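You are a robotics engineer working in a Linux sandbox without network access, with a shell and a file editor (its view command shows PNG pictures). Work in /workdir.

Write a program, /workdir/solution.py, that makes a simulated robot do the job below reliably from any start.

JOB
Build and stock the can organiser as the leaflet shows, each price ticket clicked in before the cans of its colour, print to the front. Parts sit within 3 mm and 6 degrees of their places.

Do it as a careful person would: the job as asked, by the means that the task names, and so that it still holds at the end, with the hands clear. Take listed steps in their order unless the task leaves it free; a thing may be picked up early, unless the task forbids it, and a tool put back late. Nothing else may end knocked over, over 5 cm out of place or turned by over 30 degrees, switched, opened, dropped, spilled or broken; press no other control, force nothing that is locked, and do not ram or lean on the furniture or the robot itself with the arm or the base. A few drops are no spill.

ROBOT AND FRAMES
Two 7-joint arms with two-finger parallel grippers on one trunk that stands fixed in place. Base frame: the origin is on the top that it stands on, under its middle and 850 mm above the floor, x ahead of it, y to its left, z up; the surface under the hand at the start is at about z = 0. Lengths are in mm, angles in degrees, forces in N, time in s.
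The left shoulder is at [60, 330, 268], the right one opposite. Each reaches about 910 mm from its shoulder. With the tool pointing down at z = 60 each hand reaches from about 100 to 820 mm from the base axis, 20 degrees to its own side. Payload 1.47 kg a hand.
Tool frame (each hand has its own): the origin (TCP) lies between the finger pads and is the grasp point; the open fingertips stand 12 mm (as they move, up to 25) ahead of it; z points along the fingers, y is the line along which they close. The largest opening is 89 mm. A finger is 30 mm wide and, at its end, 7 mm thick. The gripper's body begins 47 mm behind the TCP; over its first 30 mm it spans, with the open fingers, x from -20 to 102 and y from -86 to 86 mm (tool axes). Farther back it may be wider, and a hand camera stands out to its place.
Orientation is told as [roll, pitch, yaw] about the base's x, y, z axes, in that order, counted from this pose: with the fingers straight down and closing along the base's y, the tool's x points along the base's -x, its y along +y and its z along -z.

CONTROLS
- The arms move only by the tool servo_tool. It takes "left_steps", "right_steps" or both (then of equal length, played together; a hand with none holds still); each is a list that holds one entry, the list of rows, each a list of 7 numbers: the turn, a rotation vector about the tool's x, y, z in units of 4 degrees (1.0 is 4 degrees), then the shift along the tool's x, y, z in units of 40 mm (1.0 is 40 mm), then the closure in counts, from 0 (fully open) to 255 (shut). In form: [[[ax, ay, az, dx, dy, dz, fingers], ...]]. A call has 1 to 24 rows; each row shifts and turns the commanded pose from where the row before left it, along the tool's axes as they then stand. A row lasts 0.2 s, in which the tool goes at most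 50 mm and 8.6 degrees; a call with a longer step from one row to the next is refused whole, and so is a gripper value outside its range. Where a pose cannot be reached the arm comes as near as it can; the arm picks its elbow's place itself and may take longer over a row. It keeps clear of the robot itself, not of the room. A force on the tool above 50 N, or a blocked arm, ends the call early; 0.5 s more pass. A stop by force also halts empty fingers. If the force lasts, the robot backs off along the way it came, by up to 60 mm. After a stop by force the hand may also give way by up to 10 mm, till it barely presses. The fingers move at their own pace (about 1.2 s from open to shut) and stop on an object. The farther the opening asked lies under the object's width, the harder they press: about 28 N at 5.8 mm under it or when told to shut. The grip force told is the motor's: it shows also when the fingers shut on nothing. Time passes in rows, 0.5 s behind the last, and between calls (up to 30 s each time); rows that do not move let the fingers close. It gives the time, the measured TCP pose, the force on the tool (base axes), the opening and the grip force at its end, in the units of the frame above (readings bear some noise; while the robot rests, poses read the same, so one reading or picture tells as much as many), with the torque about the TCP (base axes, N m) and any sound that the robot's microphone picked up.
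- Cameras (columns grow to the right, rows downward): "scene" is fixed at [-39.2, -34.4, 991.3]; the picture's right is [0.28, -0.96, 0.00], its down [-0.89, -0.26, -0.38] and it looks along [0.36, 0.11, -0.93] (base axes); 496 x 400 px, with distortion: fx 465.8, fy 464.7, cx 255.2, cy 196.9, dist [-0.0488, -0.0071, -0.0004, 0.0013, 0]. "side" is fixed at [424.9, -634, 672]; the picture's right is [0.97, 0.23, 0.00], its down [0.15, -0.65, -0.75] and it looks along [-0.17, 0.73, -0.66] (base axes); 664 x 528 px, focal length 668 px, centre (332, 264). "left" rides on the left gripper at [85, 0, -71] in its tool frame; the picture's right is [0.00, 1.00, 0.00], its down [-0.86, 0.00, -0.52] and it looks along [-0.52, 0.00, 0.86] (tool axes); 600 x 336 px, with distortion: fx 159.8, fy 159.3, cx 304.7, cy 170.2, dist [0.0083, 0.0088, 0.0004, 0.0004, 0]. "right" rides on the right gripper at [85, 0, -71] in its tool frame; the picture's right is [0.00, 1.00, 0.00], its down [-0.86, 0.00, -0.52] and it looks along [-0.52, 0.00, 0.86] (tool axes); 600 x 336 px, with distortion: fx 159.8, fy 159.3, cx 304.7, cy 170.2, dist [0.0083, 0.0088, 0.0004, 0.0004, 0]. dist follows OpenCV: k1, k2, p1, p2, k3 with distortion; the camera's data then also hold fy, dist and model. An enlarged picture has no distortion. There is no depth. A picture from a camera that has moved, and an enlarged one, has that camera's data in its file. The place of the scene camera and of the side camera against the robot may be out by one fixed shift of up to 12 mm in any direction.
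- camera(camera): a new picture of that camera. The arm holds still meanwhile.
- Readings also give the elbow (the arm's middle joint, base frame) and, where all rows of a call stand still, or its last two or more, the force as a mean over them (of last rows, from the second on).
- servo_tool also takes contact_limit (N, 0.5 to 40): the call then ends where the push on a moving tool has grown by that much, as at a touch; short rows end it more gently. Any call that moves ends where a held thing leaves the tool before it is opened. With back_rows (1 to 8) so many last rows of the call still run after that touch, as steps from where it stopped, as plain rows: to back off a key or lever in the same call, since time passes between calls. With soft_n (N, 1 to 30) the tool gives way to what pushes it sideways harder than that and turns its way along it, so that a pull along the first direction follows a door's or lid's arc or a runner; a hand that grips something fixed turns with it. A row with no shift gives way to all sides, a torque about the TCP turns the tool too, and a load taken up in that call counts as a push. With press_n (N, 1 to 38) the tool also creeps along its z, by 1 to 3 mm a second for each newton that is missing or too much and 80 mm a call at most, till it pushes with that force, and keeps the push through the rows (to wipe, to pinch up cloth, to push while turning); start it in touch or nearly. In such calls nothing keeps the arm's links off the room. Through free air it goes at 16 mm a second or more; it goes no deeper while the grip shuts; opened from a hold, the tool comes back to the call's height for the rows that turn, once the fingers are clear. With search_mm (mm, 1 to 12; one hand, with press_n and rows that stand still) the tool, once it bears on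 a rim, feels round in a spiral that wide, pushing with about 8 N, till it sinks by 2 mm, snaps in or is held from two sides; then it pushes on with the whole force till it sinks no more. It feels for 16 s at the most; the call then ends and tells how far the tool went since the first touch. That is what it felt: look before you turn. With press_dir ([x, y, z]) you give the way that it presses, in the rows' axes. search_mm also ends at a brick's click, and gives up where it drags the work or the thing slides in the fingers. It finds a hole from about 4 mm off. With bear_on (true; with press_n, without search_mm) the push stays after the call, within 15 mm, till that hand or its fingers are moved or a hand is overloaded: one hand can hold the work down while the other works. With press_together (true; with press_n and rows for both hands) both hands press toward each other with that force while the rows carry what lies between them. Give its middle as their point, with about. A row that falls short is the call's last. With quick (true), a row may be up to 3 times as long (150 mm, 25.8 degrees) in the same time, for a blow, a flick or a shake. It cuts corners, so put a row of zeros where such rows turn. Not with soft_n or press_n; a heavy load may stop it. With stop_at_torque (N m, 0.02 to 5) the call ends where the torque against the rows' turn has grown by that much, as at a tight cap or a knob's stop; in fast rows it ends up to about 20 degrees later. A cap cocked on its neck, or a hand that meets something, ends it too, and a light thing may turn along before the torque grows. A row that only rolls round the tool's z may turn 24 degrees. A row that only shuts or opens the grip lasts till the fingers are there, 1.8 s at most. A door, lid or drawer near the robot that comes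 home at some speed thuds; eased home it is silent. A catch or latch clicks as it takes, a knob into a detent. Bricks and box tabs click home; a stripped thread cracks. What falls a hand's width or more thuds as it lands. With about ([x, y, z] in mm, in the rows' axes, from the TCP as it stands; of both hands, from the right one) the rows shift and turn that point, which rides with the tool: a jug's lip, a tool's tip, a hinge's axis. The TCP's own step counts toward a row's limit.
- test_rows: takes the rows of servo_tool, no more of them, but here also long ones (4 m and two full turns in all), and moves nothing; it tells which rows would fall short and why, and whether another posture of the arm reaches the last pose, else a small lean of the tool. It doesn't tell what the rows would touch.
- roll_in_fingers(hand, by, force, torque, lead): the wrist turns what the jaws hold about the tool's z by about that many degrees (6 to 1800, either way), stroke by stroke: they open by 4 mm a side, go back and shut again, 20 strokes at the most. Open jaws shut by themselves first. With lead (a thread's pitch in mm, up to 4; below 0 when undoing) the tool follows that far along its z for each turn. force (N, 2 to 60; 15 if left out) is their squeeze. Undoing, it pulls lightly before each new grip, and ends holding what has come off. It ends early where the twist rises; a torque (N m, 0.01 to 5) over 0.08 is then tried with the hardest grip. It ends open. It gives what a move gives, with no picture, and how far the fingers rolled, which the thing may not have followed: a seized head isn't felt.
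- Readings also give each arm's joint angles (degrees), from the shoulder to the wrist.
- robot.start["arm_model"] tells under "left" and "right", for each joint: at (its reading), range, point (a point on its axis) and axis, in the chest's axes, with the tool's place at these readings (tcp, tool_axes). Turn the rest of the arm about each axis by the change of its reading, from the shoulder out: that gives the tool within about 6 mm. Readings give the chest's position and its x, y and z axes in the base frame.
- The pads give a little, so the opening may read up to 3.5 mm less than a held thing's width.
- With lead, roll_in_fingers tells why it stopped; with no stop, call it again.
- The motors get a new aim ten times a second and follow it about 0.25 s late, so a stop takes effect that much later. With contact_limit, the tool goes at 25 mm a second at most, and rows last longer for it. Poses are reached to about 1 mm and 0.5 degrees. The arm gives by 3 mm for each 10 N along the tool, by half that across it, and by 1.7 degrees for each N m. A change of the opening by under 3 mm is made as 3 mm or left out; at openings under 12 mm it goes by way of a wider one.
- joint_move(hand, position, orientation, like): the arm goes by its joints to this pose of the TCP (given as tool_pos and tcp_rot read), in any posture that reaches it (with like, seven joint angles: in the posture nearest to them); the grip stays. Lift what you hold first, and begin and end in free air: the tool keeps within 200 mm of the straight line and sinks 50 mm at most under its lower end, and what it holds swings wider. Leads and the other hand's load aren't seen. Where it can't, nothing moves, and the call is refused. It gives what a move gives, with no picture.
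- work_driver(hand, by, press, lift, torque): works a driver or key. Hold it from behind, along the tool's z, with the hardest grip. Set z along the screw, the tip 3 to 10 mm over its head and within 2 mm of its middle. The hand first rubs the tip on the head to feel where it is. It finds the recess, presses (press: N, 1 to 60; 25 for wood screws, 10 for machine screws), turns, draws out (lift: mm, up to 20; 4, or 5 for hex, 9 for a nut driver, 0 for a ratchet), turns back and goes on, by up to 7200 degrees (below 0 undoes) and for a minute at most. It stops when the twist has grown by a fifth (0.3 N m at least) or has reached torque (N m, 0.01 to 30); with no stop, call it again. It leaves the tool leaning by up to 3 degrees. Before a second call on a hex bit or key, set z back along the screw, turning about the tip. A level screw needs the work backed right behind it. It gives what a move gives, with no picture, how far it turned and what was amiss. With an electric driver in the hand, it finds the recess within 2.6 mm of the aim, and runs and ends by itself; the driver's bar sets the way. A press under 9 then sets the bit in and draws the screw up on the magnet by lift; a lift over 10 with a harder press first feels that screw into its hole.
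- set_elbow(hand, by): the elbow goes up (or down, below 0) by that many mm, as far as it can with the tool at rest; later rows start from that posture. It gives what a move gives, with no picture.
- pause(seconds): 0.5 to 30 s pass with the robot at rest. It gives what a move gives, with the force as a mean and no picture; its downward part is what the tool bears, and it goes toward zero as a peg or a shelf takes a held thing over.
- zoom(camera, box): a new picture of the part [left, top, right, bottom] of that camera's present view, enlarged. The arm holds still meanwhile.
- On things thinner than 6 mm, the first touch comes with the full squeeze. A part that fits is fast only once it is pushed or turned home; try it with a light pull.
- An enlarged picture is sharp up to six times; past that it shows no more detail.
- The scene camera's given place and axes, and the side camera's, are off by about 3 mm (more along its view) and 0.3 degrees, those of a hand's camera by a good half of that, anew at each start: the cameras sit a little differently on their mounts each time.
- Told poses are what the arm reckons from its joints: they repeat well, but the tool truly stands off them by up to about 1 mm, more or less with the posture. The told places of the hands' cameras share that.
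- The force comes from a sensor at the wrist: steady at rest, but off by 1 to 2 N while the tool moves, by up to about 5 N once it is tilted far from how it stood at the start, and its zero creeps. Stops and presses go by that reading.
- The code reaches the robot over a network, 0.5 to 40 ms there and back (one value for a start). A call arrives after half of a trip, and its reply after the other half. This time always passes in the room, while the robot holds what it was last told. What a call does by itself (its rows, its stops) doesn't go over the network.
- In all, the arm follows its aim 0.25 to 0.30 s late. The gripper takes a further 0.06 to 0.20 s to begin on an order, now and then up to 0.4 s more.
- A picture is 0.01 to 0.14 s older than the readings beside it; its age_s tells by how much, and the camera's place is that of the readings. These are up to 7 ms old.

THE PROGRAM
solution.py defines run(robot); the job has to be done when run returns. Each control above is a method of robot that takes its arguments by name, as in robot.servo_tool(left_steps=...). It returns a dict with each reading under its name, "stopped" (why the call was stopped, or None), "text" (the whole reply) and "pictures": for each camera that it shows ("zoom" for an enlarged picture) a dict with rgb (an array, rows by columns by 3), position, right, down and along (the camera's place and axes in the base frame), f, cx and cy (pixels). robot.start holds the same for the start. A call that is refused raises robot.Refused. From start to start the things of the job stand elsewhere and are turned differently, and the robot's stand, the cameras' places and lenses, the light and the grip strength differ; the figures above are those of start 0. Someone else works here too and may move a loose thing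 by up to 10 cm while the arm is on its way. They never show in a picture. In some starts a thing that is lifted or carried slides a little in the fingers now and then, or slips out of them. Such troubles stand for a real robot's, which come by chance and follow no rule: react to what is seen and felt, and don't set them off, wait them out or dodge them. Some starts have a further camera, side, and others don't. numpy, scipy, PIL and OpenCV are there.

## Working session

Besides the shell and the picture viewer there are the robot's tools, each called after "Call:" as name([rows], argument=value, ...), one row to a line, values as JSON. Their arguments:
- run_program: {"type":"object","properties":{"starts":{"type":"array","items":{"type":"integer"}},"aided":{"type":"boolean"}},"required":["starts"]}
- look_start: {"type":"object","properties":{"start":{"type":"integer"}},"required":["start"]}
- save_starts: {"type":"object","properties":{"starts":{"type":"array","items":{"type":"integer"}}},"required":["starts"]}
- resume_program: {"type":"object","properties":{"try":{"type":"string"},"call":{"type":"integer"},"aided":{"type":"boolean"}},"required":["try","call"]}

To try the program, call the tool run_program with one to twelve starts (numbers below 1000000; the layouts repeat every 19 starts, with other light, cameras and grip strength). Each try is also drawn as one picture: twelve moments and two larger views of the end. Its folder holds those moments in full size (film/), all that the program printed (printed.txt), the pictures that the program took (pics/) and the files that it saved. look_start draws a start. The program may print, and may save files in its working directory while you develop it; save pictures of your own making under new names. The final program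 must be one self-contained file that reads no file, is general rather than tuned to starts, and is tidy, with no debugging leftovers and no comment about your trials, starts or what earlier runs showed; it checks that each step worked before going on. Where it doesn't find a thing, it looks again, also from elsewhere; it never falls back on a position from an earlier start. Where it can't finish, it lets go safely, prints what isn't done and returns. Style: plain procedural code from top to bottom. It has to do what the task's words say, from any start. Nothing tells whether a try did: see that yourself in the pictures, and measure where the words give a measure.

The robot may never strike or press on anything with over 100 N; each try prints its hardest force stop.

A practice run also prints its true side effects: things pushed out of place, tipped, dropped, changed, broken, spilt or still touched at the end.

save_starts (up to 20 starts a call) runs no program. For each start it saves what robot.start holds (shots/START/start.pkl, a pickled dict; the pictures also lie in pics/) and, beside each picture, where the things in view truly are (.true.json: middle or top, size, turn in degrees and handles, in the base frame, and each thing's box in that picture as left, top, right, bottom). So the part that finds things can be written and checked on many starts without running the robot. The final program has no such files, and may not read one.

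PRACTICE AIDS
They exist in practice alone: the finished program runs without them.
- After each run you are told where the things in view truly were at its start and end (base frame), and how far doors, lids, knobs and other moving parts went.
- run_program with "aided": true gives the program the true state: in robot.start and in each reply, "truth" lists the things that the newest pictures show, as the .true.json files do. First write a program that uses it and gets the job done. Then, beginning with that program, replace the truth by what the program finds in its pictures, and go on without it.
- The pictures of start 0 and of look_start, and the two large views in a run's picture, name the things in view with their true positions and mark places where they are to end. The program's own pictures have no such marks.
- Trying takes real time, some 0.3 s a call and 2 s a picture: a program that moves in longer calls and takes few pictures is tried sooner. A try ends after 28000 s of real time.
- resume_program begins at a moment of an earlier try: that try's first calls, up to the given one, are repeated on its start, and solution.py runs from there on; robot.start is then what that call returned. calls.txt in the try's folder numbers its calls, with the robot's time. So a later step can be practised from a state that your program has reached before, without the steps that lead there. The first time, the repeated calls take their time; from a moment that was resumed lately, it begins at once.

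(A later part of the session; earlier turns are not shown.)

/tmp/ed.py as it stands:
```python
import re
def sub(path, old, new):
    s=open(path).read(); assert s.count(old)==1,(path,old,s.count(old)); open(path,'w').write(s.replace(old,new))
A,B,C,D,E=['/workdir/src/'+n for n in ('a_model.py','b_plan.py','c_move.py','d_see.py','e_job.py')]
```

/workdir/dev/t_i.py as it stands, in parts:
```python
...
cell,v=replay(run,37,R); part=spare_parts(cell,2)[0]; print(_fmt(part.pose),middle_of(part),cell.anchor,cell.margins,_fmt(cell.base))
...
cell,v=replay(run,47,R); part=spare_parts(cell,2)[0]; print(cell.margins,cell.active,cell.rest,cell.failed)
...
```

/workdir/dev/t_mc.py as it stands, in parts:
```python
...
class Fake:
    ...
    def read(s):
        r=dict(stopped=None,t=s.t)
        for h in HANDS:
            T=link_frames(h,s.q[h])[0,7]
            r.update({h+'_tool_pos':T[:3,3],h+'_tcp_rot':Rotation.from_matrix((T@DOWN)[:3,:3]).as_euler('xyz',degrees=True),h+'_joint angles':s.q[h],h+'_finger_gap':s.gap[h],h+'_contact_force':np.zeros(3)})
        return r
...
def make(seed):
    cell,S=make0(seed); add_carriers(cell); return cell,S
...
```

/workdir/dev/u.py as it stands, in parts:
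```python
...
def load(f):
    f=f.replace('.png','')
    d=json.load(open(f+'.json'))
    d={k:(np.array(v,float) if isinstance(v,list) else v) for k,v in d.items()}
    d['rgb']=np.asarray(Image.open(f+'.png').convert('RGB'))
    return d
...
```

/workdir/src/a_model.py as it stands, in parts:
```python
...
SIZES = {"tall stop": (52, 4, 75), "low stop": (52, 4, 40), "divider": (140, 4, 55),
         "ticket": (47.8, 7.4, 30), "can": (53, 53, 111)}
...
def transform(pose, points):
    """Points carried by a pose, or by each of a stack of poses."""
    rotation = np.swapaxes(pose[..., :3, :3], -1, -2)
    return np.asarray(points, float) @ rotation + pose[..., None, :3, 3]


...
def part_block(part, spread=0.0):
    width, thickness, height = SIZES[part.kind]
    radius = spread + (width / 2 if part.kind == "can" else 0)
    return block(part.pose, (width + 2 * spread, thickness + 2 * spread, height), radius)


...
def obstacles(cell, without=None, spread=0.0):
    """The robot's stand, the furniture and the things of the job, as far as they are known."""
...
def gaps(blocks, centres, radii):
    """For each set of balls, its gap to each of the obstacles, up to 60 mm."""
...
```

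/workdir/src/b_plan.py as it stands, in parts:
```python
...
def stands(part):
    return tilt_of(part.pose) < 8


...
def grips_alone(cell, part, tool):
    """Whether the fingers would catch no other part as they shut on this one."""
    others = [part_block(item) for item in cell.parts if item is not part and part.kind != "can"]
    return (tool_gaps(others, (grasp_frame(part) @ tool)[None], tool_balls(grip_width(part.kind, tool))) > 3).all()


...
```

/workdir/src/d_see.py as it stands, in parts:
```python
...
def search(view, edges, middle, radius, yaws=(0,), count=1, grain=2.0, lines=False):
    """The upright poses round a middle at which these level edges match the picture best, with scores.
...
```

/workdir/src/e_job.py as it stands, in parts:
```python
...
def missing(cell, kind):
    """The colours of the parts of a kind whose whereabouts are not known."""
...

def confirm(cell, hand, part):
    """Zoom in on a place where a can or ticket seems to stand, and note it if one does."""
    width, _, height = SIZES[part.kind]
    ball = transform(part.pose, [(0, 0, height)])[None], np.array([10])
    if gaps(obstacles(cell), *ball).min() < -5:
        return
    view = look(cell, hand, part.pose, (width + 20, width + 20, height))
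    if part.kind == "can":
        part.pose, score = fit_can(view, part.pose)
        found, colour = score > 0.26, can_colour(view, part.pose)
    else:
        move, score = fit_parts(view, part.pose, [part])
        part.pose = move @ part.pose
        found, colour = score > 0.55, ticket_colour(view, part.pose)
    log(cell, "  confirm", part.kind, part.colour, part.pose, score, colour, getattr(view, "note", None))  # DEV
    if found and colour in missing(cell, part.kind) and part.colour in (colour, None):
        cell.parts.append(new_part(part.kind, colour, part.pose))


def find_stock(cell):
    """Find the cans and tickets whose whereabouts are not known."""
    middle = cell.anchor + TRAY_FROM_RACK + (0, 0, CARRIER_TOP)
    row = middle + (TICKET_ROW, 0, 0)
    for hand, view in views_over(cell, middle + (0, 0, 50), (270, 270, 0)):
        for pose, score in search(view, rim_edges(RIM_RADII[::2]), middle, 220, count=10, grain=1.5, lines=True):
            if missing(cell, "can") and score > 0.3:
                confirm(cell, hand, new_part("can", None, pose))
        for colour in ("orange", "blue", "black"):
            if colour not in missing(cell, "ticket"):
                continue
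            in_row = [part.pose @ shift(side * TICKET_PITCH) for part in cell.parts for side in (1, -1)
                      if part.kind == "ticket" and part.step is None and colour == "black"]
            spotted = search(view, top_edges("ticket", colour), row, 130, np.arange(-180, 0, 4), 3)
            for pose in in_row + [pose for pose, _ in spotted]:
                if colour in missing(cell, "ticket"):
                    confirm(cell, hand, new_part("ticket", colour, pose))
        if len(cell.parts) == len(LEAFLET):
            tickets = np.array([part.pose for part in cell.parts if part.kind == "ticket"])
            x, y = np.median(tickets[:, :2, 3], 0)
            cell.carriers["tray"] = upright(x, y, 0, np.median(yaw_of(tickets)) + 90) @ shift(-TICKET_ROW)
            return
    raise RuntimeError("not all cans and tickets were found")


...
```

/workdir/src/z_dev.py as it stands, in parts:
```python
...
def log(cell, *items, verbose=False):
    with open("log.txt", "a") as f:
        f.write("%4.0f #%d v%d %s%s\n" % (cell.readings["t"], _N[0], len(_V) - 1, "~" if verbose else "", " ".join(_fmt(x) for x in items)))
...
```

```bash
cd /workdir && export OMP_NUM_THREADS=1 OPENBLAS_NUM_THREADS=1 && python3 - <<'EOF'
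import pickle,numpy as np
L=pickle.load(open('v/layouts.pkl','rb'))
for i in range(19):
    k,anchor,base,parts=L[i]
    print(i,k,[(c,np.round(p[:2,3]).tolist()) for kk,c,p in parts if kk=='ticket'])
EOF
grep -h "confirm ticket black" runs/0{28,29,30,31,32,33,34,35}_start*/log.txt 2>/dev/null | wc -l; ls runs | tail -12; cat src/d_see.py
```

```text
0 114 [('blue', [196.0, -134.0]), ('black', [212.0, -281.0]), ('orange', [203.0, -278.0])]
1 115 [('blue', [193.0, -130.0]), ('black', [193.0, -204.0]), ('orange', [193.0, -274.0])]
2 116 [('orange', [200.0, -279.0]), ('blue', [200.0, -134.0]), ('black', [200.0, -207.0])]
3 117 [('orange', [201.0, -79.0]), ('blue', [201.0, 65.0]), ('black', [201.0, -10.0])]
4 118 [('blue', [200.0, 66.0]), ('orange', [199.0, -79.0]), ('black', [200.0, -7.0])]
5 100 [('blue', [250.0, -85.0]), ('black', [250.0, -159.0]), ('orange', [250.0, -230.0])]
6 101 [('orange', [250.0, -77.0]), ('blue', [241.0, 66.0]), ('black', [245.0, -6.0])]
7 102 [('orange', [200.0, -229.0]), ('blue', [200.0, -85.0]), ('black', [199.0, -157.0])]
8 122 [('orange', [201.0, -79.0]), ('blue', [201.0, 65.0]), ('black', [200.0, -7.0])]
9 123 [('orange', [200.0, -180.0]), ('blue', [200.0, -35.0]), ('black', [200.0, -109.0])]
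10 105 [('orange', [212.0, -125.0]), ('blue', [207.0, 19.0]), ('black', [210.0, -54.0])]
11 106 [('orange', [251.0, -224.0]), ('blue', [254.0, -79.0]), ('black', [252.0, -153.0])]
12 126 [('orange', [200.0, -128.0]), ('blue', [200.0, 15.0]), ('black', [200.0, -58.0])]
13 127 [('blue', [200.0, 66.0]), ('orange', [200.0, -79.0]), ('black', [200.0, -7.0])]
14 109 [('orange', [199.0, -231.0]), ('blue', [200.0, -86.0]), ('black', [200.0, -158.0])]
15 110 [('orange', [245.0, -65.0]), ('blue', [257.0, 79.0]), ('black', [251.0, 6.0])]
16 130 [('blue', [200.0, 65.0]), ('orange', [199.0, -79.0]), ('black', [200.0, -7.0])]
17 112 [('orange', [193.0, -64.0]), ('blue', [203.0, 79.0]), ('black', [198.0, 8.0])]
18 113 [('orange', [197.0, -272.0]), ('blue', [203.0, -128.0]), ('black', [200.0, -200.0])]
296
034_start17
034_start18
034_start4
034_start6
035_start0
035_start1
035_start12
035_start14
035_start15
035_start18
035_start4
035_start7


# ---------------------------------------------------------------------------------------------
# Seeing

# How far a thing that stands level may be out, along and about its own axes.
LEVEL = (9, 9, 0, 0, 0, 9)


def camera_pose(picture):
    pose = shift(*picture["position"])
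    pose[:3, :3] = np.transpose([picture["right"], picture["down"], picture["along"]])
    return pose


def as_view(picture, correction):
    """A picture with its colour cast and exposure evened out, and the camera that took it."""
    image = picture["rgb"].astype(np.float32)
    pixels = image.reshape(-1, 3)[::7] + 1
    cast = np.median(pixels / pixels.mean(1, keepdims=True), 0)
    image = image / cast
    return SimpleNamespace(image=(image / np.median(pixels.mean(1))).astype(np.float32),
                           pose=camera_pose(picture) @ correction, f=picture["f"],
                           centre=np.array([picture["cx"], picture["cy"]]), covers=[])


def project(view, points):
    seen = transform(inverse(view.pose), points)
    return seen[..., :2] / np.maximum(seen[..., 2:], 1e-3) * view.f + view.centre


def sample(image, pixels):
    """The image's values at these places (rows by columns by 2), NaN outside of it."""
    pixels = np.clip(pixels, -99, 9999).astype(np.float32)
    return cv2.remap(image, pixels[..., 0], pixels[..., 1], cv2.INTER_LINEAR,
                     borderMode=cv2.BORDER_CONSTANT, borderValue=(np.nan,) * 3)


def hidden(view, points):
    """Which points have something known between them and the camera."""
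    covered = np.zeros(len(points), bool)
    for item in view.covers:
        size = item.half + (item.radius, item.radius, 0)
        start = transform(item.inward, points)
        way = transform(item.inward, [view.pose[:3, 3]]) - start + 1e-9
        a, b = (-size - start) / way, (size - start) / way
        enter, leave = np.minimum(a, b).max(1), np.maximum(a, b).min(1)
        if item.radius > 0:
            pace = np.linalg.norm(way[:, :2], axis=1)
            nearest = -(start * way)[:, :2].sum(1) / pace ** 2
            miss = np.linalg.norm((start + nearest[:, None] * way)[:, :2], axis=1)
            chord = np.sqrt(np.maximum(item.radius ** 2 - miss ** 2, 0)) / pace
            enter, leave = np.maximum(enter, nearest - chord), np.minimum(leave, nearest + chord)
        covered |= (np.maximum(enter, 0.01) < leave) & (enter < 1)
    return covered


def edge_points(corners, colour, spacing):
    """Points along a closed outline: each row holds the place, the direction, and the colour inside."""
    rows = []
    for a, b in zip(corners, np.roll(corners, -1, 0)):
        length = np.linalg.norm(b - a)
        count = int(max(length / spacing, 3))
        for share in (np.arange(count) + 1) / (count + 1):
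            rows.append([*(a + share * (b - a)), *((b - a) / length), *TINTS[colour]])
    return np.array(rows)


def silhouette(view, pose, corners, colour, spacing):
    """Edge points round a convex body as this view shows it, in the body's frame."""
    pixels = project(view, transform(pose, corners)).astype(np.float32)
    hull = cv2.convexHull(pixels, clockwise=False, returnPoints=False)[:, 0]
    return edge_points(corners[hull], colour, spacing)


def rectangle(width, depth, z=0.0):
    """Corners in the order that the edge points of an outline seen from above need."""
    return np.array([(-1, -1, 0), (-1, 1, 0), (1, 1, 0), (1, -1, 0)]) * (width / 2, depth / 2, 0) + (0, 0, z)


def facing(view, pose):
    """How squarely the camera faces the front of a part, from -1 (its back) to 1."""
    sight = transform(inverse(pose), [view.pose[:3, 3]])[0]
    return -sight[1] / np.linalg.norm(sight)


def part_edges(view, pose, kind, colour):
    """Edge points round a plate or ticket, with its tabs if it has fallen, and round its label."""
    width, thickness, height = SIZES[kind]
    cut = CORNER_CUTS[kind]
    corners = np.r_[rectangle(width, thickness), rectangle(width, thickness, height - cut),
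                    rectangle(width - 2 * cut, thickness, height)]
    edges = silhouette(view, pose, corners, colour, 4)
    for tab in TABS[kind] if pose[2, 2] < 0.8 else ():
        corners = np.r_[rectangle(TAB_WIDTH, 4), rectangle(TAB_WIDTH, 4, -TAB_DEPTH)] + (tab, 0, 0)
        edges = np.r_[edges, silhouette(view, pose, corners, colour, 3)]
        edges = edges[(np.abs(edges[:, 0] - tab) > TAB_WIDTH / 2 + 1) | (np.abs(edges[:, 2]) > 0.5)]
    if kind == "ticket" and facing(view, pose) > 0.15:
        return np.r_[edges, edge_points(LABEL, "white", 3)]
    return edges


def base_edges(view, pose, slots):
    body = np.r_[rectangle(*BASE_SIZE[:2]), rectangle(*BASE_SIZE[:2], -BASE_SIZE[2])]
    rows = [edge_points(transform(slot, rectangle(*SLOT_SIZE)), "black", 5) for slot in slots]
    return np.concatenate([silhouette(view, pose, body, "black", 10)] + rows)


def measure_edges(view, pose, edges, reach):
    """Find each edge point in the picture, up to so many mm from where the pose puts it.

    Returns the points that are in view, their normals in the picture, where they were found
    along these normals, and how distinct they are.
    """
    points = transform(pose, edges[:, :3])
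    pixels = project(view, points)
    along = project(view, transform(pose, edges[:, :3] + edges[:, 3:6])) - pixels
    along /= np.linalg.norm(along, axis=1, keepdims=True) + 1e-9
    normals = along[:, ::-1] * (1, -1)
    scale = view.f / np.linalg.norm(pose[:3, 3] - view.pose[:3, 3])
    span = max(reach * scale, 2.0)
    offsets = np.arange(-np.ceil(span) - 2, np.ceil(span) + 2.1, 0.5)
    lines = pixels[:, None] + offsets[:, None] * normals[:, None]
    colours = sum(sample(view.image, lines + side * along[:, None]) for side in (-1, 0, 1)) / 3
    tint = (colours * edges[:, None, 6:]).sum(2)
    usable = np.isfinite(tint).all(1) & ~hidden(view, points)
    if not usable.any():
        return edges[:0, :3], normals[:0], offsets[:0], offsets[:0]
    tint, brightness = tint[usable], colours[usable].mean(2)
    fall = cv2.GaussianBlur(tint[:, :-4] - tint[:, 4:], (5, 1), 1)
    offsets, rows = offsets[2:-2], np.arange(len(fall))
    best = np.argmax((fall * (1 - 0.5 * (offsets / offsets[-1]) ** 2))[:, 1:-1], 1) + 1
    before, peak, after = fall[rows, best - 1], fall[rows, best], fall[rows, best + 1]
    fine = np.clip(0.5 * (before - after) / np.minimum(before - 2 * peak + after, -1e-6), -1, 1)
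    found = (pixels * normals).sum(1)[usable] + offsets[best] + 0.5 * fine
    contrast = peak / (brightness[rows, best + 2] + 0.15)
    return edges[usable, :3], normals[usable], found, np.clip((contrast - 0.04) / 0.12, 0, 1)


def edge_errors(view, pose, measured):
    points, normals, found, _ = measured
    return (project(view, transform(pose, points)) * normals).sum(1) - found


def fit_pose(views, pose, edges_of, doubt=LEVEL, reaches=(5, 2.5, 1.2)):
    """Shift and turn a pose until the edges lie on those in the pictures.

    The doubt says how far the pose may be out along and about each of its own axes.
    Returns the pose and the share of the edge points in view that agree with it.
    """
    scale = np.mean([view.f / np.linalg.norm(pose[:3, 3] - view.pose[:3, 3]) for view in views])
    values, fitted = np.zeros(7), pose

    def errors_at(trial):
        return np.concatenate([edge_errors(view, trial, some) for view, some in zip(views, measured)])

    def residuals(trial):
        # The last unknown is how much blur and glare make the outline swell.
        errors = errors_at(pose @ nudge(trial[:6] * doubt)) / scale + 0.6 * np.tanh(trial[6] / 2)
        return np.r_[np.arcsinh(errors * 8 / reach) * reach / 8 * weights, 0.7 * trial]

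    for reach in reaches:
        measured = [measure_edges(view, fitted, edges_of(view, fitted), reach) for view in views]
        weights = np.concatenate([some[3] for some in measured])
        if weights.sum() < 8:
            return pose, 0.0
        values = least_squares(residuals, values).x
        fitted = pose @ nudge(values[:6] * doubt)
    return fitted, np.mean((np.abs(errors_at(fitted)) < max(0.7 * scale, 0.8)) & (weights > 0.2))


def camera_correction(views, base, slots):
    """How a camera sits on its mount, from views of the base between which the hand has turned."""
    values = np.zeros(12)
    told = [view.pose for view in views]
    for reach in (6, 3, 1.2):
        pose = base @ nudge(values[6:])
        measured = [measure_edges(view, pose, base_edges(view, pose, slots), reach) for view in views]

        def residuals(trial):
            errors = [trial * (0.3, 0.3, 0.3, 3, 3, 3, 0, 0, 3, 3, 3, 0)]
            for view, start, some in zip(views, told, measured):
                view.pose = start @ nudge(trial[:6])
                errors.append(edge_errors(view, base @ nudge(trial[6:]), some) * some[3])
            return np.concatenate(errors)

        values = least_squares(residuals, values, loss="soft_l1", f_scale=reach / 4).x
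    return nudge(values[:6])


def carried(pose, edges):
    return np.c_[transform(pose, edges[:, :3]), edges[:, 3:6] @ pose[:3, :3].T, edges[:, 6:]]


def top_edges(kind, colour):
    """Edge points round the top face of a plate or ticket."""
    width, thickness, height = SIZES[kind]
    return edge_points(rectangle(width - 2 * CORNER_CUTS[kind], thickness, height), colour, 3)


def rim_edges(radii):
    """Edge points on circles round the lid of a can."""
    return np.array([(radius * np.cos(angle), radius * np.sin(angle), SIZES["can"][2],
                      np.sin(angle), -np.cos(angle), 0, *TINTS["white"])
                     for radius in radii for angle in np.radians(np.arange(0, 360, 3))])


def search(view, edges, middle, radius, yaws=(0,), count=1, grain=2.0, lines=False):
    """The upright poses round a middle at which these level edges match the picture best, with scores.

    With lines, it does not matter which side of an edge is the brighter one.
    """
    def directions(x, y):
        return np.stack([x * x - y * y, 2 * x * y] if lines else [x, y], -1)

    extent = int(np.linalg.norm(edges[:, :2], axis=1).max() / grain) + 2
    span = int(radius / grain)
    grid = np.arange(-span - extent, span + extent + 1) * grain
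    plane = np.dstack([*np.meshgrid(grid, grid), np.zeros((len(grid),) * 2)]) + middle
    blur = max(0.3 * grain * view.f / np.linalg.norm(view.pose[:3, 3] - middle), 0.7)
    smooth = cv2.GaussianBlur(view.image, (0, 0), blur)
    layers = []
    for level in np.unique(edges[:, [2, 6, 7, 8]], axis=0):
        colours = sample(smooth, project(view, plane + (0, 0, level[0])))
        tint = (colours @ level[1:]).astype(np.float32)
        x, y = cv2.Sobel(tint, -1, 1, 0) / 4, cv2.Sobel(tint, -1, 0, 1) / 4
        size = np.hypot(x, y) + (0.04 + 0.1 * colours.mean(2)) * (0.25 if lines else 1)
        slope = np.nan_to_num(directions(x / size, y / size))
        layers.append((slope, edges[(edges[:, [2, 6, 7, 8]] == level).all(1)]))
    scores = np.zeros((len(yaws), 2 * span + 1, 2 * span + 1), np.float32)
    for score, yaw in zip(scores, yaws):
        for slope, some in layers:
            some = carried(turn("z", yaw), some)
            columns, rows = np.round(some[:, :2].T / grain).astype(int) + extent
            stencil = np.zeros((2 * extent + 1, 2 * extent + 1, 2), np.float32)
            np.add.at(stencil, (rows, columns), directions(some[:, 4], -some[:, 3]))
            score += cv2.matchTemplate(slope, stencil, cv2.TM_CCORR) / len(edges)
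    best, found = scores.max(0), []
    for _ in range(count):
        row, column = np.unravel_index(np.argmax(best), best.shape)
        place = middle + grain * np.array([column - span, row - span, 0])
        found.append((upright(*place, yaws[np.argmax(scores[:, row, column])]), best[row, column]))
        best[max(row - 12, 0):row + 13, max(column - 12, 0):column + 13] = -1
    return found


def fit_can(view, pose, reach=6):
    """Find a standing can by its lid, whose pull tab also tells how it is turned. Returns pose and score."""
    rim = rim_edges(RIM_RADII)
    lid = np.r_[rim, edge_points(rectangle(*PULL_TAB[0]) + PULL_TAB[1], "white", 0.2)]
    (pose, _), = search(view, rim, pose[:3, 3], reach, grain=0.4, lines=True)
    (pose, _), = search(view, lid, pose[:3, 3], 3, np.arange(0, 360, 4), grain=0.6, lines=True)
    return search(view, lid, pose[:3, 3], 1.3, yaw_of(pose) + np.arange(-4, 5), grain=0.3, lines=True)[0]


def surface_colours(view, pose, points, normals):
    """The colours at those points of a body's surface that face the camera."""
    world = transform(pose, points)
    sight = view.pose[:3, 3] - world
    in_front = (sight * (normals @ pose[:3, :3].T)).sum(1) > 0.12 * np.linalg.norm(sight, axis=1)
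    colours = sample(view.image, project(view, world)[None])[0]
    return colours[in_front & np.isfinite(colours).all(1) & ~hidden(view, world)]


def can_colour(view, pose):
    """The colour of a can's shoulder and side, or None if it is none of the three."""
    rings = ((25.3, 103, 0.5), (26.5, 97, 0), (26.5, 88, 0), (26.5, 78, 0), (26.5, 68, 0))
    rows = np.array([(r * np.cos(a), r * np.sin(a), z, np.cos(a), np.sin(a), up)
                     for r, z, up in rings for a in np.radians(np.arange(0, 360, 6))])
    colours = surface_colours(view, pose, rows[:, :3], rows[:, 3:])
    if len(colours) < 15:
        return None
    warmth = (colours[:, 0] - colours[:, 2]) / (colours.sum(1) + 0.3)
    low, high = np.percentile(warmth, (30, 70))
    view.note = (round(low, 2), round(high, 2), round(np.percentile(colours.mean(1), 30), 2), len(colours))  # DEV
    if high > 0.12:
        return "orange"
    if low < -0.08:
        return "blue"
    return "black" if np.percentile(colours.mean(1), 30) < 0.6 else None


def ticket_colour(view, pose):
    """The colour of a ticket's top, or None if that is hidden."""
    top = np.array([(x, y, SIZES["ticket"][2]) for x in range(-18, 19, 2) for y in (-1, 0, 1)])
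    colours = surface_colours(view, pose, top, np.tile((0, 0, 1), (len(top), 1)))
    if len(colours) < 15:
        return None
    warmth = np.median((colours[:, 0] - colours[:, 2]) / (colours.sum(1) + 0.3))
    view.note = (warmth, np.median(colours))  # DEV
    return "orange" if warmth > 0.12 else "blue" if warmth < -0.1 else "black"


def shows_print(view, pose):
    """Whether the face of a ticket that the camera sees bears the white price label."""
    side = -np.sign(facing(view, pose))
    points = np.array([(x, 4 * side, z) for x in range(-18, 19, 2) for z in range(8, 25, 2)])
    top = np.array([(x, 0, SIZES["ticket"][2]) for x in range(-18, 19, 2)])
    face = surface_colours(view, pose, points, np.tile((0, side, 0), (len(points), 1)))
    edge = surface_colours(view, pose, top, np.tile((0, 0, 1), (len(top), 1)))
    if len(face) < 30 or len(edge) < 5 or abs(facing(view, pose)) < 0.15:
        return None
    view.note = (np.percentile(face.min(1), 70), np.median(edge.min(1)))  # DEV
    return np.percentile(face.min(1), 70) > 1.5 * np.median(edge.min(1))


def look(cell, camera, pose=None, size=None):
    """An enlarged view that takes in a box standing on a pose, or else all that the camera sees."""
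    lens = cell.robot.start["pictures"][camera]
    frame = np.array(lens["rgb"].shape[1::-1])
    low, high = np.zeros(2), frame
    if camera in HANDS:
        call(cell, "pause", seconds=0.5)
    if pose is not None:
        mount = tool_pose(cell, camera) @ cell.mounts[camera] if camera in HANDS else camera_pose(lens)
        sight = SimpleNamespace(pose=mount, f=lens["f"], centre=(lens["cx"], lens["cy"]))
        corners = transform(pose, np.r_[rectangle(*size[:2]), rectangle(*size)])
        pixels = np.clip(project(sight, corners), 0, frame)
        half = max(np.max(np.ptp(pixels, axis=0) / frame), 0.17) * frame / 2
        middle = np.clip((pixels.min(0) + pixels.max(0)) / 2, half, frame - half)
        low, high = middle - half, middle + half
    reply = call(cell, "zoom", camera=camera, box=[int(value) for value in (*low, *high)])
    view = as_view(reply["pictures"]["zoom"], cell.corrections.get(camera, np.eye(4)))
    view.calibrated = camera in cell.corrections
    for hand in HANDS:
        tool, gap = tool_pose(cell, hand), reading(cell, hand, "finger_gap")
        view.covers += [block(tool @ shift(0, side * (gap / 2 + 8), -50), (30, 15, 50 + fingertip(gap)))
                        for side in (-1, 1)] + [block(tool @ shift(z=-200), (44, 120, 160))]
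    view.covers += [part_block(part, -3 if part.kind == "can" else -1) for part in cell.parts]
    return view


def group_edges(view, pose, members):
    """Edge points of several parts, each given with its pose in the frame of the group."""
    return np.concatenate([np.zeros((0, 9))] + [
        carried(local, part_edges(view, pose @ local, part.kind, part.colour)) for part, local in members])


def empty_slots(cell):
    taken = [part.step for part in cell.parts]
    return [seat_pose(np.eye(4), step) @ shift(tab)
            for step, (kind, *_) in enumerate(LEAFLET) if step not in taken for tab in TABS[kind]]


def fit_base(cell, view, pose, reaches=(5, 2.5, 1.2)):
    """Fit the base, with the plates that stand in it."""
    members = [(part, seat_pose(np.eye(4), part.step)) for part in cell.parts
               if part.step is not None and part.kind != "can"]

    def edges_of(_, trial):
        return np.r_[base_edges(view, trial, empty_slots(cell)), group_edges(view, trial, members)]

    level = upright(*pose[:2, 3], BASE_SIZE[2], yaw_of(pose))
    pose, _ = fit_pose([view], level, edges_of, reaches=reaches[:2])
    # Until a camera has been calibrated, it may be out along its line of sight.
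    pose, share = fit_pose([view], pose, edges_of, (9, 9, 0 if view.calibrated else 1.5, 0, 0, 9), reaches[1:])
    return upright(*pose[:2, 3], BASE_SIZE[2], yaw_of(pose)), share


def fit_parts(view, pose, parts, doubt=LEVEL, reaches=(5, 2.5, 1.2)):
    """Fit parts that keep their places to each other. Returns the move that does it, and the share."""
    members = [(part, inverse(pose) @ part.pose) for part in parts]
    fitted, share = fit_pose([view], pose, lambda _, trial: group_edges(view, trial, members), doubt, reaches)
    return fitted @ inverse(pose), share


def fit_freely(views, part, pose, reaches, doubt=(6, 6, 6, 12, 12, 12)):
    """Fit a part that may lie in any way to several views. Returns the pose and the share."""
    middle = shift(z=SIZES[part.kind][2] / 2)

    def edges_of(view, trial):
        return carried(inverse(middle), part_edges(view, trial @ inverse(middle), part.kind, part.colour))

    fitted, share = fit_pose(views, pose @ middle, edges_of, doubt, reaches)
    return fitted @ inverse(middle), share


def slope_field(views, colour, twins, axes):
    """At each point of a grid, the way in which the views show the colour to grow, leaving out its twins."""
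    grid = np.stack(np.meshgrid(*axes, indexing="ij"), -1)
    field = np.zeros(grid.shape, np.float32)
    for view in views:
        image = cv2.GaussianBlur(view.image, (0, 0), 1.5)
        for twin in twins:
            width, thickness, height = np.add(SIZES[twin.kind], (3, 3, 1.5))
            corners = transform(twin.pose, np.r_[rectangle(width, thickness), rectangle(width, thickness, height)])
            cv2.fillConvexPoly(image, cv2.convexHull(project(view, corners).astype(np.int32)), (np.nan,) * 3)
        colours = sample(image, project(view, grid).reshape(len(grid), -1, 2)).reshape(grid.shape)
        tint = colours @ TINTS[colour]
        slope = np.stack(np.gradient(tint if colour == "black" else np.maximum(tint, 0)), -1)
        size = np.linalg.norm(slope, axis=3) + 0.02 + 0.05 * colours.mean(3)
        field += np.nan_to_num(slope / size[..., None]) / len(views)
    return field


def search_freely(views, part, twins, middle, radius=130, grain=2.5):
    """Poses round a middle at which the outline of a plate or ticket, lying in any way, matches the views."""
    low = np.r_[middle[:2] - radius, -5]
    axes = [np.arange(start, start + span, grain) for start, span in zip(low, (2 * radius, 2 * radius, 115))]
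    sharp = slope_field(views, part.colour, twins, axes)
    fields = {blur: gaussian_filter(sharp, np.array([blur, blur, blur, 0]) / grain) for blur in (4, 3, 2, 1.4, 1)}
    centre = shift(z=SIZES[part.kind][2] / 2)
    edges = carried(inverse(centre), edge_points(profile(part.kind), part.colour, SIZES[part.kind][0] / 7))
    inward = np.cross(edges[:, 3:6], (0, 1, 0))
    rng, found = np.random.default_rng(0), []

    def scores(poses, field):
        places = np.clip((transform(poses, edges[:, :3]) - low) / grain + 0.5, 0, np.subtract(field.shape[:3], 1))
        slopes = field[tuple(np.moveaxis(places.astype(int), 2, 0))]
        return ((slopes @ poses[:, :3, :3]) * inward).sum(2).mean(1)

    def scatter(count, distance, degrees):
        moves = np.tile(np.eye(4), (count, 1, 1))
        moves[:, :3, :3] = Rotation.from_rotvec(np.radians(rng.normal(0, degrees, (count, 3)))).as_matrix()
        moves[:, :3, 3] = rng.normal(0, distance, (count, 3))
        return moves

    # Many random poses for each way to lie: flat, on its side or head, anyhow, or high up. The best are improved.
    for lie, spread, highest in ((turn("x", 90), 9, 22), (turn("y", 90), 1, 18), (turn("y", 180), 1, 18),
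                                 (np.eye(4), 150, 22), (turn("x", 90), 14, 80)):
        poses = np.array([turn("z", yaw) @ lie for yaw in range(360)])[rng.integers(0, 360, 70000)]
        poses = poses @ scatter(len(poses), 0, spread)
        poses[:, 2, 3] = rng.uniform(0, highest, len(poses)) - transform(poses, edges[:, :3])[..., 2].min(1)
        poses[:, :2, 3] = middle[:2] + rng.uniform(-radius, radius, (len(poses), 2)) * 0.85
        for count, (blur, field) in zip((1800, 800, 300, 150, 100), fields.items()):
            poses = poses[np.argsort(-scores(poses, field))[:count]]
            for _ in range(5):
                trials = np.tile(poses, (5, 1, 1)) @ scatter(5 * count, 0.6 * blur, min(1.6 * blur, spread))
                trials = np.r_[poses, trials]
                poses = trials[scores(trials, field).reshape(6, count).argmax(0) * count + np.arange(count)]
        enough = len(found) + 3
        for pose in poses[np.argsort(-scores(poses, sharp))]:
            distinct = all(apart(pose, item)[0] > 6 or pose[:3, 2] @ item[:3, 2] < 0.96 for item in found)
            found += [pose] * (distinct and len(found) < enough)
    return [pose @ inverse(centre) for pose in found]


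def is_vacant(cell, kind, pose):
    """Whether a plate or ticket at this pose would lie outside of the furniture and the known parts."""
    width, _, height = SIZES[kind]
    points = list(product(np.linspace(-0.4, 0.4, 5) * width, (0,), np.linspace(0.2, 0.8, 3) * height))
    blocks = furniture_blocks(cell) + [part_block(part) for part in cell.parts]
    room = gaps(blocks, transform(pose, points)[:, None], np.zeros(1))
    return np.median(room.min(1)) > 2.5


def spot_part(cell, views, part, middle):
    """The pose in which these views show a plate or ticket round a middle, however it lies, or None."""
    poses = search_freely(views, part, [item for item in cell.parts if item.colour == part.colour], middle)
    for view, z in zip(views, (CARRIER_TOP, CARRIER_TOP + TAB_DEPTH) * 2):
        standing = search(view, top_edges(part.kind, part.colour), np.r_[middle[:2], z], 130, range(0, 180, 3), 5)
        poses += [pose for pose, _ in standing if all(apart(pose, item.pose)[0] > 22 for item in cell.parts)][:2]
    spins = (0, 180) if part.kind == "ticket" else (0,)
    fits = [fit_freely(views, part, pose @ turn("z", spin), (2, 1.2))
            for pose in poses + [part.pose] if is_vacant(cell, part.kind, pose) for spin in spins]
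    fits.sort(key=lambda fit: -fit[1])
    fits += [fit_freely(views, part, pose, (5, 2.5, 1.2)) for pose in [fit[0] for fit in fits[:4]] + [part.pose]]
    pose, share = max((fit for fit in fits if is_vacant(cell, part.kind, fit[0])),
                      key=lambda fit: fit[1], default=(part.pose, 0))
    log(cell, "spotted", part.kind, part.colour, pose, share, "tilt", np.degrees(np.arccos(pose[2, 2])), truth(cell, part, pose), [fit[1] for fit in fits])  # DEV
    return pose if share > 0.48 else None


def spot_can(cell, views, part, middle):
    """The pose in which these views show a standing can round a middle, or None."""
    rim, best, highest = rim_edges(RIM_RADII[::2]), None, 0.25
    for view, z in product(views[:2], (0, CARRIER_TOP)):
        for pose, _ in search(view, rim, np.r_[middle[:2], z], 130, count=8, grain=1.5, lines=True):
            colours = [can_colour(some, pose) for some in views]
            if colours.count(part.colour) > 1 and all(apart(pose, item.pose)[0] > 24 for item in cell.parts):
                score = np.mean([search(some, rim, pose[:3, 3], 2, grain=1, lines=True)[0][1] for some in views])
                log(cell, "can spotted", pose, score, colours, verbose=True)  # DEV
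                if score > highest:
                    best, highest = pose, score
    return best
```

```bash
cd /workdir && ls -d runs/*start114* runs/*_start0 ; for d in runs/*start114*; do grep -n "confirm ticket\|LOST\|spotted ticket\|ticket black" $d/log.txt | cut -c1-170; done; python3 - <<'EOF'
import glob,re
import numpy as np
bad=0;n=0
for f in sorted(glob.glob('/workdir/runs/0[23]*_start*/log.txt')):
    L=[l for l in open(f) if 'confirm ticket' in l]
    if not L: continue
    last={}
    for l in L:
        m=re.search(r'confirm ticket (\w+) <([-\d.]+) ([-\d.]+)',l); last[m[1]]=np.array([float(m[2]),float(m[3])])
    if len(last)<3: continue
    n+=1
    e=np.linalg.norm(last['black']-(last['blue']+last['orange'])/2)
    if e>5: print(f,round(e),len(L))
print(n)
EOF
```

```text
runs/002_start0
runs/003_start0
runs/004_start0
runs/005_start0
runs/006_start0
runs/007_start0
runs/009_start0
runs/014_start0
runs/015_start0
runs/016_start0
runs/018_start0
runs/019_start0
runs/023_start0
runs/024_start0
runs/026_start0
runs/027_start0
runs/029_start114
runs/032_start0
runs/033_start0
runs/034_start0
runs/035_start0
14:  41 #39 v13   confirm ticket orange <204.0 -267.3 16.0|-86.8> 0.38 orange (0.42 0.99)
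15:  42 #41 v14   confirm ticket blue <195.7 -134.3 16.0|-86.2> 0.62 blue (-0.31 0.74)
16:  44 #43 v15   confirm ticket black <200.4 -208.0 16.0|-86.9> 0.46 black (0.00 0.45)
17:  45 #45 v16   confirm ticket black <191.0 -62.4 16.0|-86.2> 0.00 black (0.01 1.7)
18:  46 #47 v17   confirm ticket black <137.4 -310.2 16.0|-86.3> 0.12 black (-0.01 0.70)
19:  47 #49 v18   confirm ticket black <212.1 -280.5 16.0|-86.3> 0.56 black (0.00 0.34)
20:  57 #57 v21   confirm ticket orange <249.7 -115.6 16.0|-41.2> 0.67 None None
21:  72 #69 v24   confirm ticket orange <203.3 -277.5 16.0|-86.5> 0.98 orange (0.43 0.90)
248: 684 #472 v83 18 ticket black left lean 7 cost 25.8 None
250: 691 #477 v84 LOST ticket black <212.1 -280.5 16.0|-86.3> None (snap)
251: 719 #497 v89 spotted ticket black <201.2 -207.1 14.7|-86.5> 0.56 tilt 1.5  (0.56 0.43 0.30 0.28 0.28 0.26 0.26 0.25 0.24 0.23 0.23 0.22 0.21 0.21 0.20 0.19 0.19 0.18
252: 719 #497 v89 18 ticket black left lean 0 cost 15.2 None
/workdir/runs/020_start38/log.txt 107 26
/workdir/runs/027_start0/log.txt 75 7
/workdir/runs/029_start114/log.txt 76 8
110
```

```bash
cd /workdir && export OMP_NUM_THREADS=1 OPENBLAS_NUM_THREADS=1 && python3 - <<'EOF'
exec(open('/tmp/ed.py').read())
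sub(B,'''    """Whether the fingers would catch no other part as they shut on this one."""
    others = [part_block(item) for item in cell.parts if item is not part and part.kind != "can"]
''','''    """Whether the fingers would shut on this part alone, where it has fallen against another or another on it."""
    others = [part_block(item) for item in cell.parts
              if item is not part and part.kind != "can" and not (stands(item) and stands(part))]
''')
sub(E,'''        for colour in ("orange", "blue", "black"):
            if colour not in missing(cell, "ticket"):
                continue
''','''        for colour in missing(cell, "ticket"):
            # The shadow of another ticket can pass for the black one, so that is looked for last.
            if colour == "black" and len(missing(cell, "ticket")) > 1:
                continue
''')
EOF
for d in runs/027_start0 runs/020_start38; do grep -n "confirm ticket" $d/log.txt | cut -c1-130 | head -12; done; python3 dev/t_mc.py 1900 1901; python3 dev/t_mc.py 1919 1920; cat src/c_move.py src/z_dev.py; cat dev/x_drop5.py
```

```text
16:  39 #40 v15   confirm ticket orange <205.1 -279.0 16.0|-86.9> 0.62 orange (0.43 0.93)
17:  40 #42 v16   confirm ticket blue <196.3 -134.8 16.0|-86.1> 0.62 blue (-0.32 0.69)
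18:  41 #44 v17   confirm ticket black <209.0 -350.9 16.0|-86.9> 0.00 black (-0.00 1.2)
19:  42 #46 v18   confirm ticket black <200.7 -208.7 16.0|-87.6> 0.35 black (0.01 0.42)
20:  43 #48 v19   confirm ticket black <200.8 -208.6 16.0|-87.5> 0.35 black (0.01 0.41)
21:  44 #50 v20   confirm ticket black <191.5 -63.0 16.0|-86.1> 0.00 black (0.01 1.8)
22:  46 #52 v21   confirm ticket black <212.5 -281.0 16.0|-86.3> 0.60 black (0.01 0.33)
14:  35 #34 v12   confirm ticket orange <204.1 -277.4 16.0|-86.7> 0.67 orange (0.43 0.93)
15:  36 #36 v13   confirm ticket blue <195.6 -134.9 16.0|-86.5> 0.67 blue (-0.28 0.68)
16:  37 #38 v14   confirm ticket black <208.2 -349.2 16.0|-86.7> 0.00 black (-0.00 1.2)
17:  38 #40 v15   confirm ticket black <199.9 -207.4 16.0|-86.6> 0.52 black (0.02 0.44)
18:  40 #42 v16   confirm ticket black <200.0 -207.4 16.0|-86.7> 0.50 black (0.02 0.44)
19:  41 #44 v17   confirm ticket black <191.2 -63.1 16.0|-86.5> 0.00 black (0.01 1.7)
20:  46 #49 v19   confirm ticket black <208.2 -349.2 16.0|-86.7> 0.00 black (0.00 1.3)
21:  47 #51 v20   confirm ticket black <201.8 -206.8 16.0|-86.4> 0.92 black (0.02 0.31)
247: 646 #482 v102   confirm ticket black <335.2 -302.1 16.0|-176.0> 0.00 black (-0.01 0.78)
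248: 648 #484 v103   confirm ticket black <303.2 -98.1 16.0|-176.0> 0.00 black (0.00 0.70)
249: 648 #486 v104   confirm ticket black <329.2 -96.1 16.0|-176.0> 0.00 black (-0.00 0.75)
250: 655 #492 v106   confirm ticket black <173.2 -218.0 16.0|-90.3> 0.40 black (-0.00 1.1)
1900 ok S 0 base <284.6 58.0 18.0|0.6> slid 0 x0 maxcost 25 stopovers 2 t 478 cpu 40 [] []
1919 ok S 0 base <287.9 61.3 18.0|0.6> slid 0 x0 maxcost 26 stopovers 1 t 451 cpu 22 [] []


# ---------------------------------------------------------------------------------------------
# Moving

def call(cell, control, **arguments):
    """Use one of the robot's controls and keep its readings."""
    reply = getattr(cell.robot, control)(**arguments)
    cell.readings.update(reply)
    cell.heard += [sound for sound in ("snap", "thud") if sound in str(reply.get("heard"))]
    for hand, held in cell.held.items():
        if held:
            held.part.pose = tool_pose(cell, hand) @ held.in_hand
    return reply


def reading(cell, hand, name):
    return np.array(cell.readings[f"{hand}_{name}"], float)


def joints_of(cell, hand):
    return reading(cell, hand, "joint angles")


def tool_pose(cell, hand):
    return shift(*reading(cell, hand, "tool_pos")) @ turn("xyz", reading(cell, hand, "tcp_rot")) @ DOWN


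def holds(cell, hand):
    return reading(cell, hand, "finger_gap") > 0.7 * cell.held[hand].width - 1.3


def counts_for(gap):
    return int(np.clip(round((FULL_GAP - gap) / GAP_PER_COUNT), 0, SHUT))


def servo_rows(cell, hand, rows, **options):
    """Play rows of turn and shift with the fingers as last ordered. Returns why they were stopped."""
    rows = [[*map(float, row), cell.counts[hand]] for row in rows]
    for first in range(0, len(rows), 24):
        reply = call(cell, "servo_tool", **{f"{hand}_steps": [rows[first:first + 24]]}, **options)
        if reply["stopped"]:
            cell.aim[hand] = tool_pose(cell, hand)
            return reply["stopped"]
    return None


def servo(cell, hand, *legs, **options):
    """Move in straight lines. Each leg is a pose and the length of a row on the way to it."""
    rows = []
    for goal, stride in legs:
        step = inverse(cell.aim[hand]) @ goal
        twist = Rotation.from_matrix(step[:3, :3]).as_rotvec()
        distance, angle = apart(cell.aim[hand], goal)
        count = int(np.ceil(max(distance / stride, angle / 8, 1)))
        for i in range(count):
            along = Rotation.from_rotvec(-twist * i / count).apply(step[:3, 3])
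            rows.append(np.r_[np.degrees(twist) / 4, along / 40] / count)
        cell.aim[hand] = goal
    return servo_rows(cell, hand, rows, **options)


def set_fingers(cell, hand, gap):
    if cell.counts[hand] != counts_for(gap):
        cell.counts[hand] = counts_for(gap)
        servo_rows(cell, hand, [np.zeros(6)])


def travel(cell, hand, goal):
    """Bring an arm to a posture on a way that is clear. Returns why it was stopped."""
    corners = route(cell, hand, joints_of(cell, hand), goal)
    if corners is None:
        log(cell, "NO WAY", hand, joints_of(cell, hand), goal)  # DEV
        return "no clear way"
    # Only on short moves does the arm surely keep to the straight line between two postures.
    stops = [joints_of(cell, hand)]
    for corner in corners:
        places = link_frames(hand, np.linspace(stops[-1], corner, 9))[:, 7, :3, 3]
        length = np.linalg.norm(np.diff(places, axis=0), axis=1).sum()
        count = int(max(length / 230, np.abs(corner - stops[-1])[:6].max() / 50)) + 1
        stops += list(np.linspace(stops[-1], corner, count + 1)[1:])
    for joints in stops[1:]:
        pose = link_frames(hand, joints)[0, 7]
        angles = Rotation.from_matrix((pose @ DOWN)[:3, :3]).as_euler("xyz", degrees=True)
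        try:
            reply = call(cell, "joint_move", hand=hand, position=pose[:3, 3].tolist(),
                         orientation=angles.tolist(), like=joints.tolist())
        except cell.robot.Refused as refusal:
            log(cell, "REFUSED", hand, joints, str(refusal)[:200])  # DEV
            return str(refusal)
        cell.aim[hand] = tool_pose(cell, hand) if reply["stopped"] else pose
        if reply["stopped"] or np.abs(joints_of(cell, hand) - joints)[4:].max() > 60:
            return reply["stopped"] or "the arm took another posture"
    return None


def arrive(cell, hand, posture):
    """Travel to a posture, and note it as one to avoid if that fails. Returns whether the arm is there."""
    stopped = travel(cell, hand, posture)
    if stopped and (not cell.held[hand] or holds(cell, hand)):
        cell.failed[hand].append(posture)
    return not stopped


def take_turn(cell, hand):
    """Make room for this arm by sending the other one to its rest."""
    if np.abs(joints_of(cell, other(hand)) - cell.rest[other(hand)]).max() > 5:
        stopped = travel(cell, other(hand), cell.rest[other(hand)])
        if stopped:
            raise RuntimeError(f"the {other(hand)} arm cannot get out of the way: {stopped}")
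        cell.rest[other(hand)] = joints_of(cell, other(hand))
    cell.active = hand


def hover(cell, hand, poses, height=0):
    """Bring a hand this high over the one of these poses that is easiest to take. Returns whether it did."""
    blocks = obstacles(cell)
    idle = arm_as_balls(cell, other(hand), cell.rest[other(hand)])
    options = []
    for pose in poses:
        if tool_gaps(blocks, shift(z=height) @ pose[None], tool_balls(FULL_GAP)).min() > 10:
            joints, cost = stances(blocks, hand, idle, pose, (0, 0, height))
            options += zip(cost + travel_time(joints_of(cell, hand), joints), joints)
    if options:
        take_turn(cell, hand)
    options.sort(key=lambda option: option[0])
    return any(travel(cell, hand, joints) is None for _, joints in options[:3])


import time as _time
_T0 = _time.time()
def _fmt(x):
    if isinstance(x, np.ndarray) and x.shape == (4, 4):
        return "<%.1f %.1f %.1f|%.1f>" % (*x[:3, 3], yaw_of(x))
    if isinstance(x, np.ndarray) and x.ndim == 0: x = float(x)
    if isinstance(x, (np.ndarray, list, tuple)):
        return "(" + " ".join(_fmt(v) for v in x) + ")"
    if isinstance(x, (float, np.floating)):
        return ("%.2f" if abs(x) < 1 else "%.1f") % x
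    return str(x)
def log(cell, *items, verbose=False):
    with open("log.txt", "a") as f:
        f.write("%4.0f #%d v%d %s%s\n" % (cell.readings["t"], _N[0], len(_V) - 1, "~" if verbose else "", " ".join(_fmt(x) for x in items)))
def heard(cell):
    return {k: v for k, v in cell.readings.items() if "sound" in k or "heard" in k}
def truth(cell, part, pose=None):
    things = cell.readings.get("truth")
    if not things: return ""
    things = things["things"] if isinstance(things, dict) else things
    c = transform(part.pose if pose is None else pose, [(0, 0, (SIZES[part.kind][2] - (0 if part.kind == "can" else TAB_DEPTH)) / 2)])[0]
    t = min(things, key=lambda t: np.linalg.norm(t["centre"] - c))
    d = np.round(t["centre"] - c, 1)
    if np.linalg.norm(d) > 45: return ""
    return "true d%s yaw %d tilt %s" % (_fmt(d), (t["yaw"] - yaw_of(part.pose if pose is None else pose) + 90) % 180 - 90, t.get("tilt"))
_N = [0]
_call = call
def call(cell, control, **arguments):
    reply = _call(cell, control, **arguments)
    _N[0] += 1
    with open("replies.txt", "a") as f:
        f.write("#%d %s %s\n%s\n" % (_N[0], control, str(arguments)[:420], reply["text"][:1500]))
    if reply["stopped"] and ("contact_limit" not in arguments or "held" in reply["stopped"]): log(cell, "STOP", control, reply["stopped"][:110], verbose="it sank" in reply["stopped"])
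    if reply.get("heard") not in (None, "snap"): log(cell, "HEARD", reply["heard"])
    return reply
import pickle as _pickle, copy as _copy, sys as _sys
_V = []
_look = look
def look(cell, camera, pose=None, size=None):
    view = _look(cell, camera, pose, size)
    state = _copy.deepcopy({k: v for k, v in vars(cell).items() if k not in ("robot", "readings")})
    state["readings"] = {k: v for k, v in cell.readings.items() if k != "pictures"}
    _V.append(dict(state=state, camera=camera, why=_sys._getframe(1).f_code.co_name, covers=list(view.covers)))
    with open("views.pkl", "ab") as f: _pickle.dump(_V[-1], f)
    return view


_deliver = deliver
_todo = {}
def _drop(cell, step, mode):
    rng = _todo["rng"]; hand = cell.active; held = cell.held[hand]; part = held.part; over = cell.aim[hand]
    if mode == "slot":
        h = rng.uniform(0, 55)
        off = part.pose[:3, 1] * rng.uniform(2.5, 4) * rng.choice([-1, 1]) + part.pose[:3, 0] * rng.normal() * 1.5
        at = shift(*over[:3, 3])
        lean = at @ nudge([0, 0, 0, *part.pose[:3, 0] * rng.normal() * 2]) @ inverse(at)
        servo(cell, hand, (shift(*off) @ shift(z=-h) @ lean @ over, 30))
        set_fingers(cell, hand, open_gap(held.width) + 4)
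        servo(cell, hand, (over, 30))
    else:
        plan = plan_delivery(cell, hand, held, seat_pose(cell.base, step))
        if not plan: return
        way = route(cell, hand, joints_of(cell, hand), plan.posture)
        h = rng.uniform(0.1, 0.95)
        pts = np.array([joints_of(cell, hand)] + way)
        travel(cell, hand, np.array([np.interp(h * (len(pts) - 1), range(len(pts)), pts[:, k]) for k in range(7)]))
        set_fingers(cell, hand, open_gap(held.width) + 4)
    set_fingers(cell, hand, 0)
    log(cell, "FORCED DROP", mode, h, part.pose, tilt_of(part.pose))


def deliver(cell, step, stopover, fallen):
    mode = None if fallen else _todo.pop(step, None)
    if mode and holds(cell, cell.active):
        _drop(cell, step, mode)
    return _deliver(cell, step, stopover, fallen)


_STEPS = range(10)
def _choose(rng):
    for step in (rng.integers(0, 2), 2, rng.integers(3, 6), rng.integers(6, 8), rng.integers(8, 10)):
        _todo[int(step)] = str(rng.choice(["slot", "transit", "transit"]))


def run(robot):
    cell = new_cell(robot)
    survey(cell)
    rng = _todo["rng"] = np.random.default_rng(int(abs(cell.corrections["left"][0, 3]) * 1000))
    _choose(rng)
    for step in _STEPS:
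        try:
            if step == 10: make_room(cell)
            for _ in range(10):
                if step in open_steps(cell):
                    try_step(cell, step)
        except Exception as trouble:
            log(cell, "TROUBLE", step, __import__("traceback").format_exc() if not isinstance(trouble, RuntimeError) else trouble)
            print("Stopped:", step, trouble)
            look(cell, cell.active)
            set_down(cell)
    for hand in cell.rest:
        travel(cell, hand, cell.rest[hand])
    print("open", [s for s in open_steps(cell) if s in _STEPS])
    log(cell, "end", _time.time() - _T0)
```

```bash
cd /workdir && export OMP_NUM_THREADS=1 OPENBLAS_NUM_THREADS=1 && python3 - <<'EOF'
exec(open('/tmp/ed.py').read())
sub(E,'''def confirm(cell, hand, part):
    """Zoom in on a place where a can or ticket seems to stand, and note it if one does."""
    width, _, height = SIZES[part.kind]
    ball = transform(part.pose, [(0, 0, height)])[None], np.array([10])
    if gaps(obstacles(cell), *ball).min() < -5:
        return
''','''def is_clear(cell, part):
    """Whether the middle of a part's top is well away from all that is known."""
    top = transform(part.pose, [(0, 0, SIZES[part.kind][2])])
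    return gaps(obstacles(cell), top[None], np.zeros(1)).min() > 16


def confirm(cell, hand, part):
    """Zoom in on a place where a can or ticket seems to stand, and note it if one does."""
    width, _, height = SIZES[part.kind]
    if not is_clear(cell, part):
        return
''')
sub(E,'''    if found and colour in missing(cell, part.kind) and part.colour in (colour, None):''','''    if found and is_clear(cell, part) and colour in missing(cell, part.kind) and part.colour in (colour, None):''')
EOF
cat > /tmp/chk.py <<'EOF'
import sys
sys.argv=['x']
__name__='m'
exec(open('/workdir/dev/t_mc.py').read())
for s in range(1900,1919):
    cell,S=make(s)
    out=[]
    for p in cell.parts:
        if p.kind in('can','ticket'):
            top=transform(p.pose,[(0,0,SIZES[p.kind][2])])
            out.append(gaps(obstacles(cell,p),top[None],np.zeros(1)).min())
    print(S,np.round(min(out)),end='; ')
EOF
python3 /tmp/chk.py
```

```text
0 5.0; 1 32.0; 2 32.0; 3 32.0; 4 32.0; 5 32.0; 6 32.0; 7 32.0; 8 32.0; 9 32.0; 10 32.0; 11 32.0; 12 32.0; 13 32.0; 14 32.0; 15 32.0; 16 32.0; 17 32.0; 18 32.0; 
```

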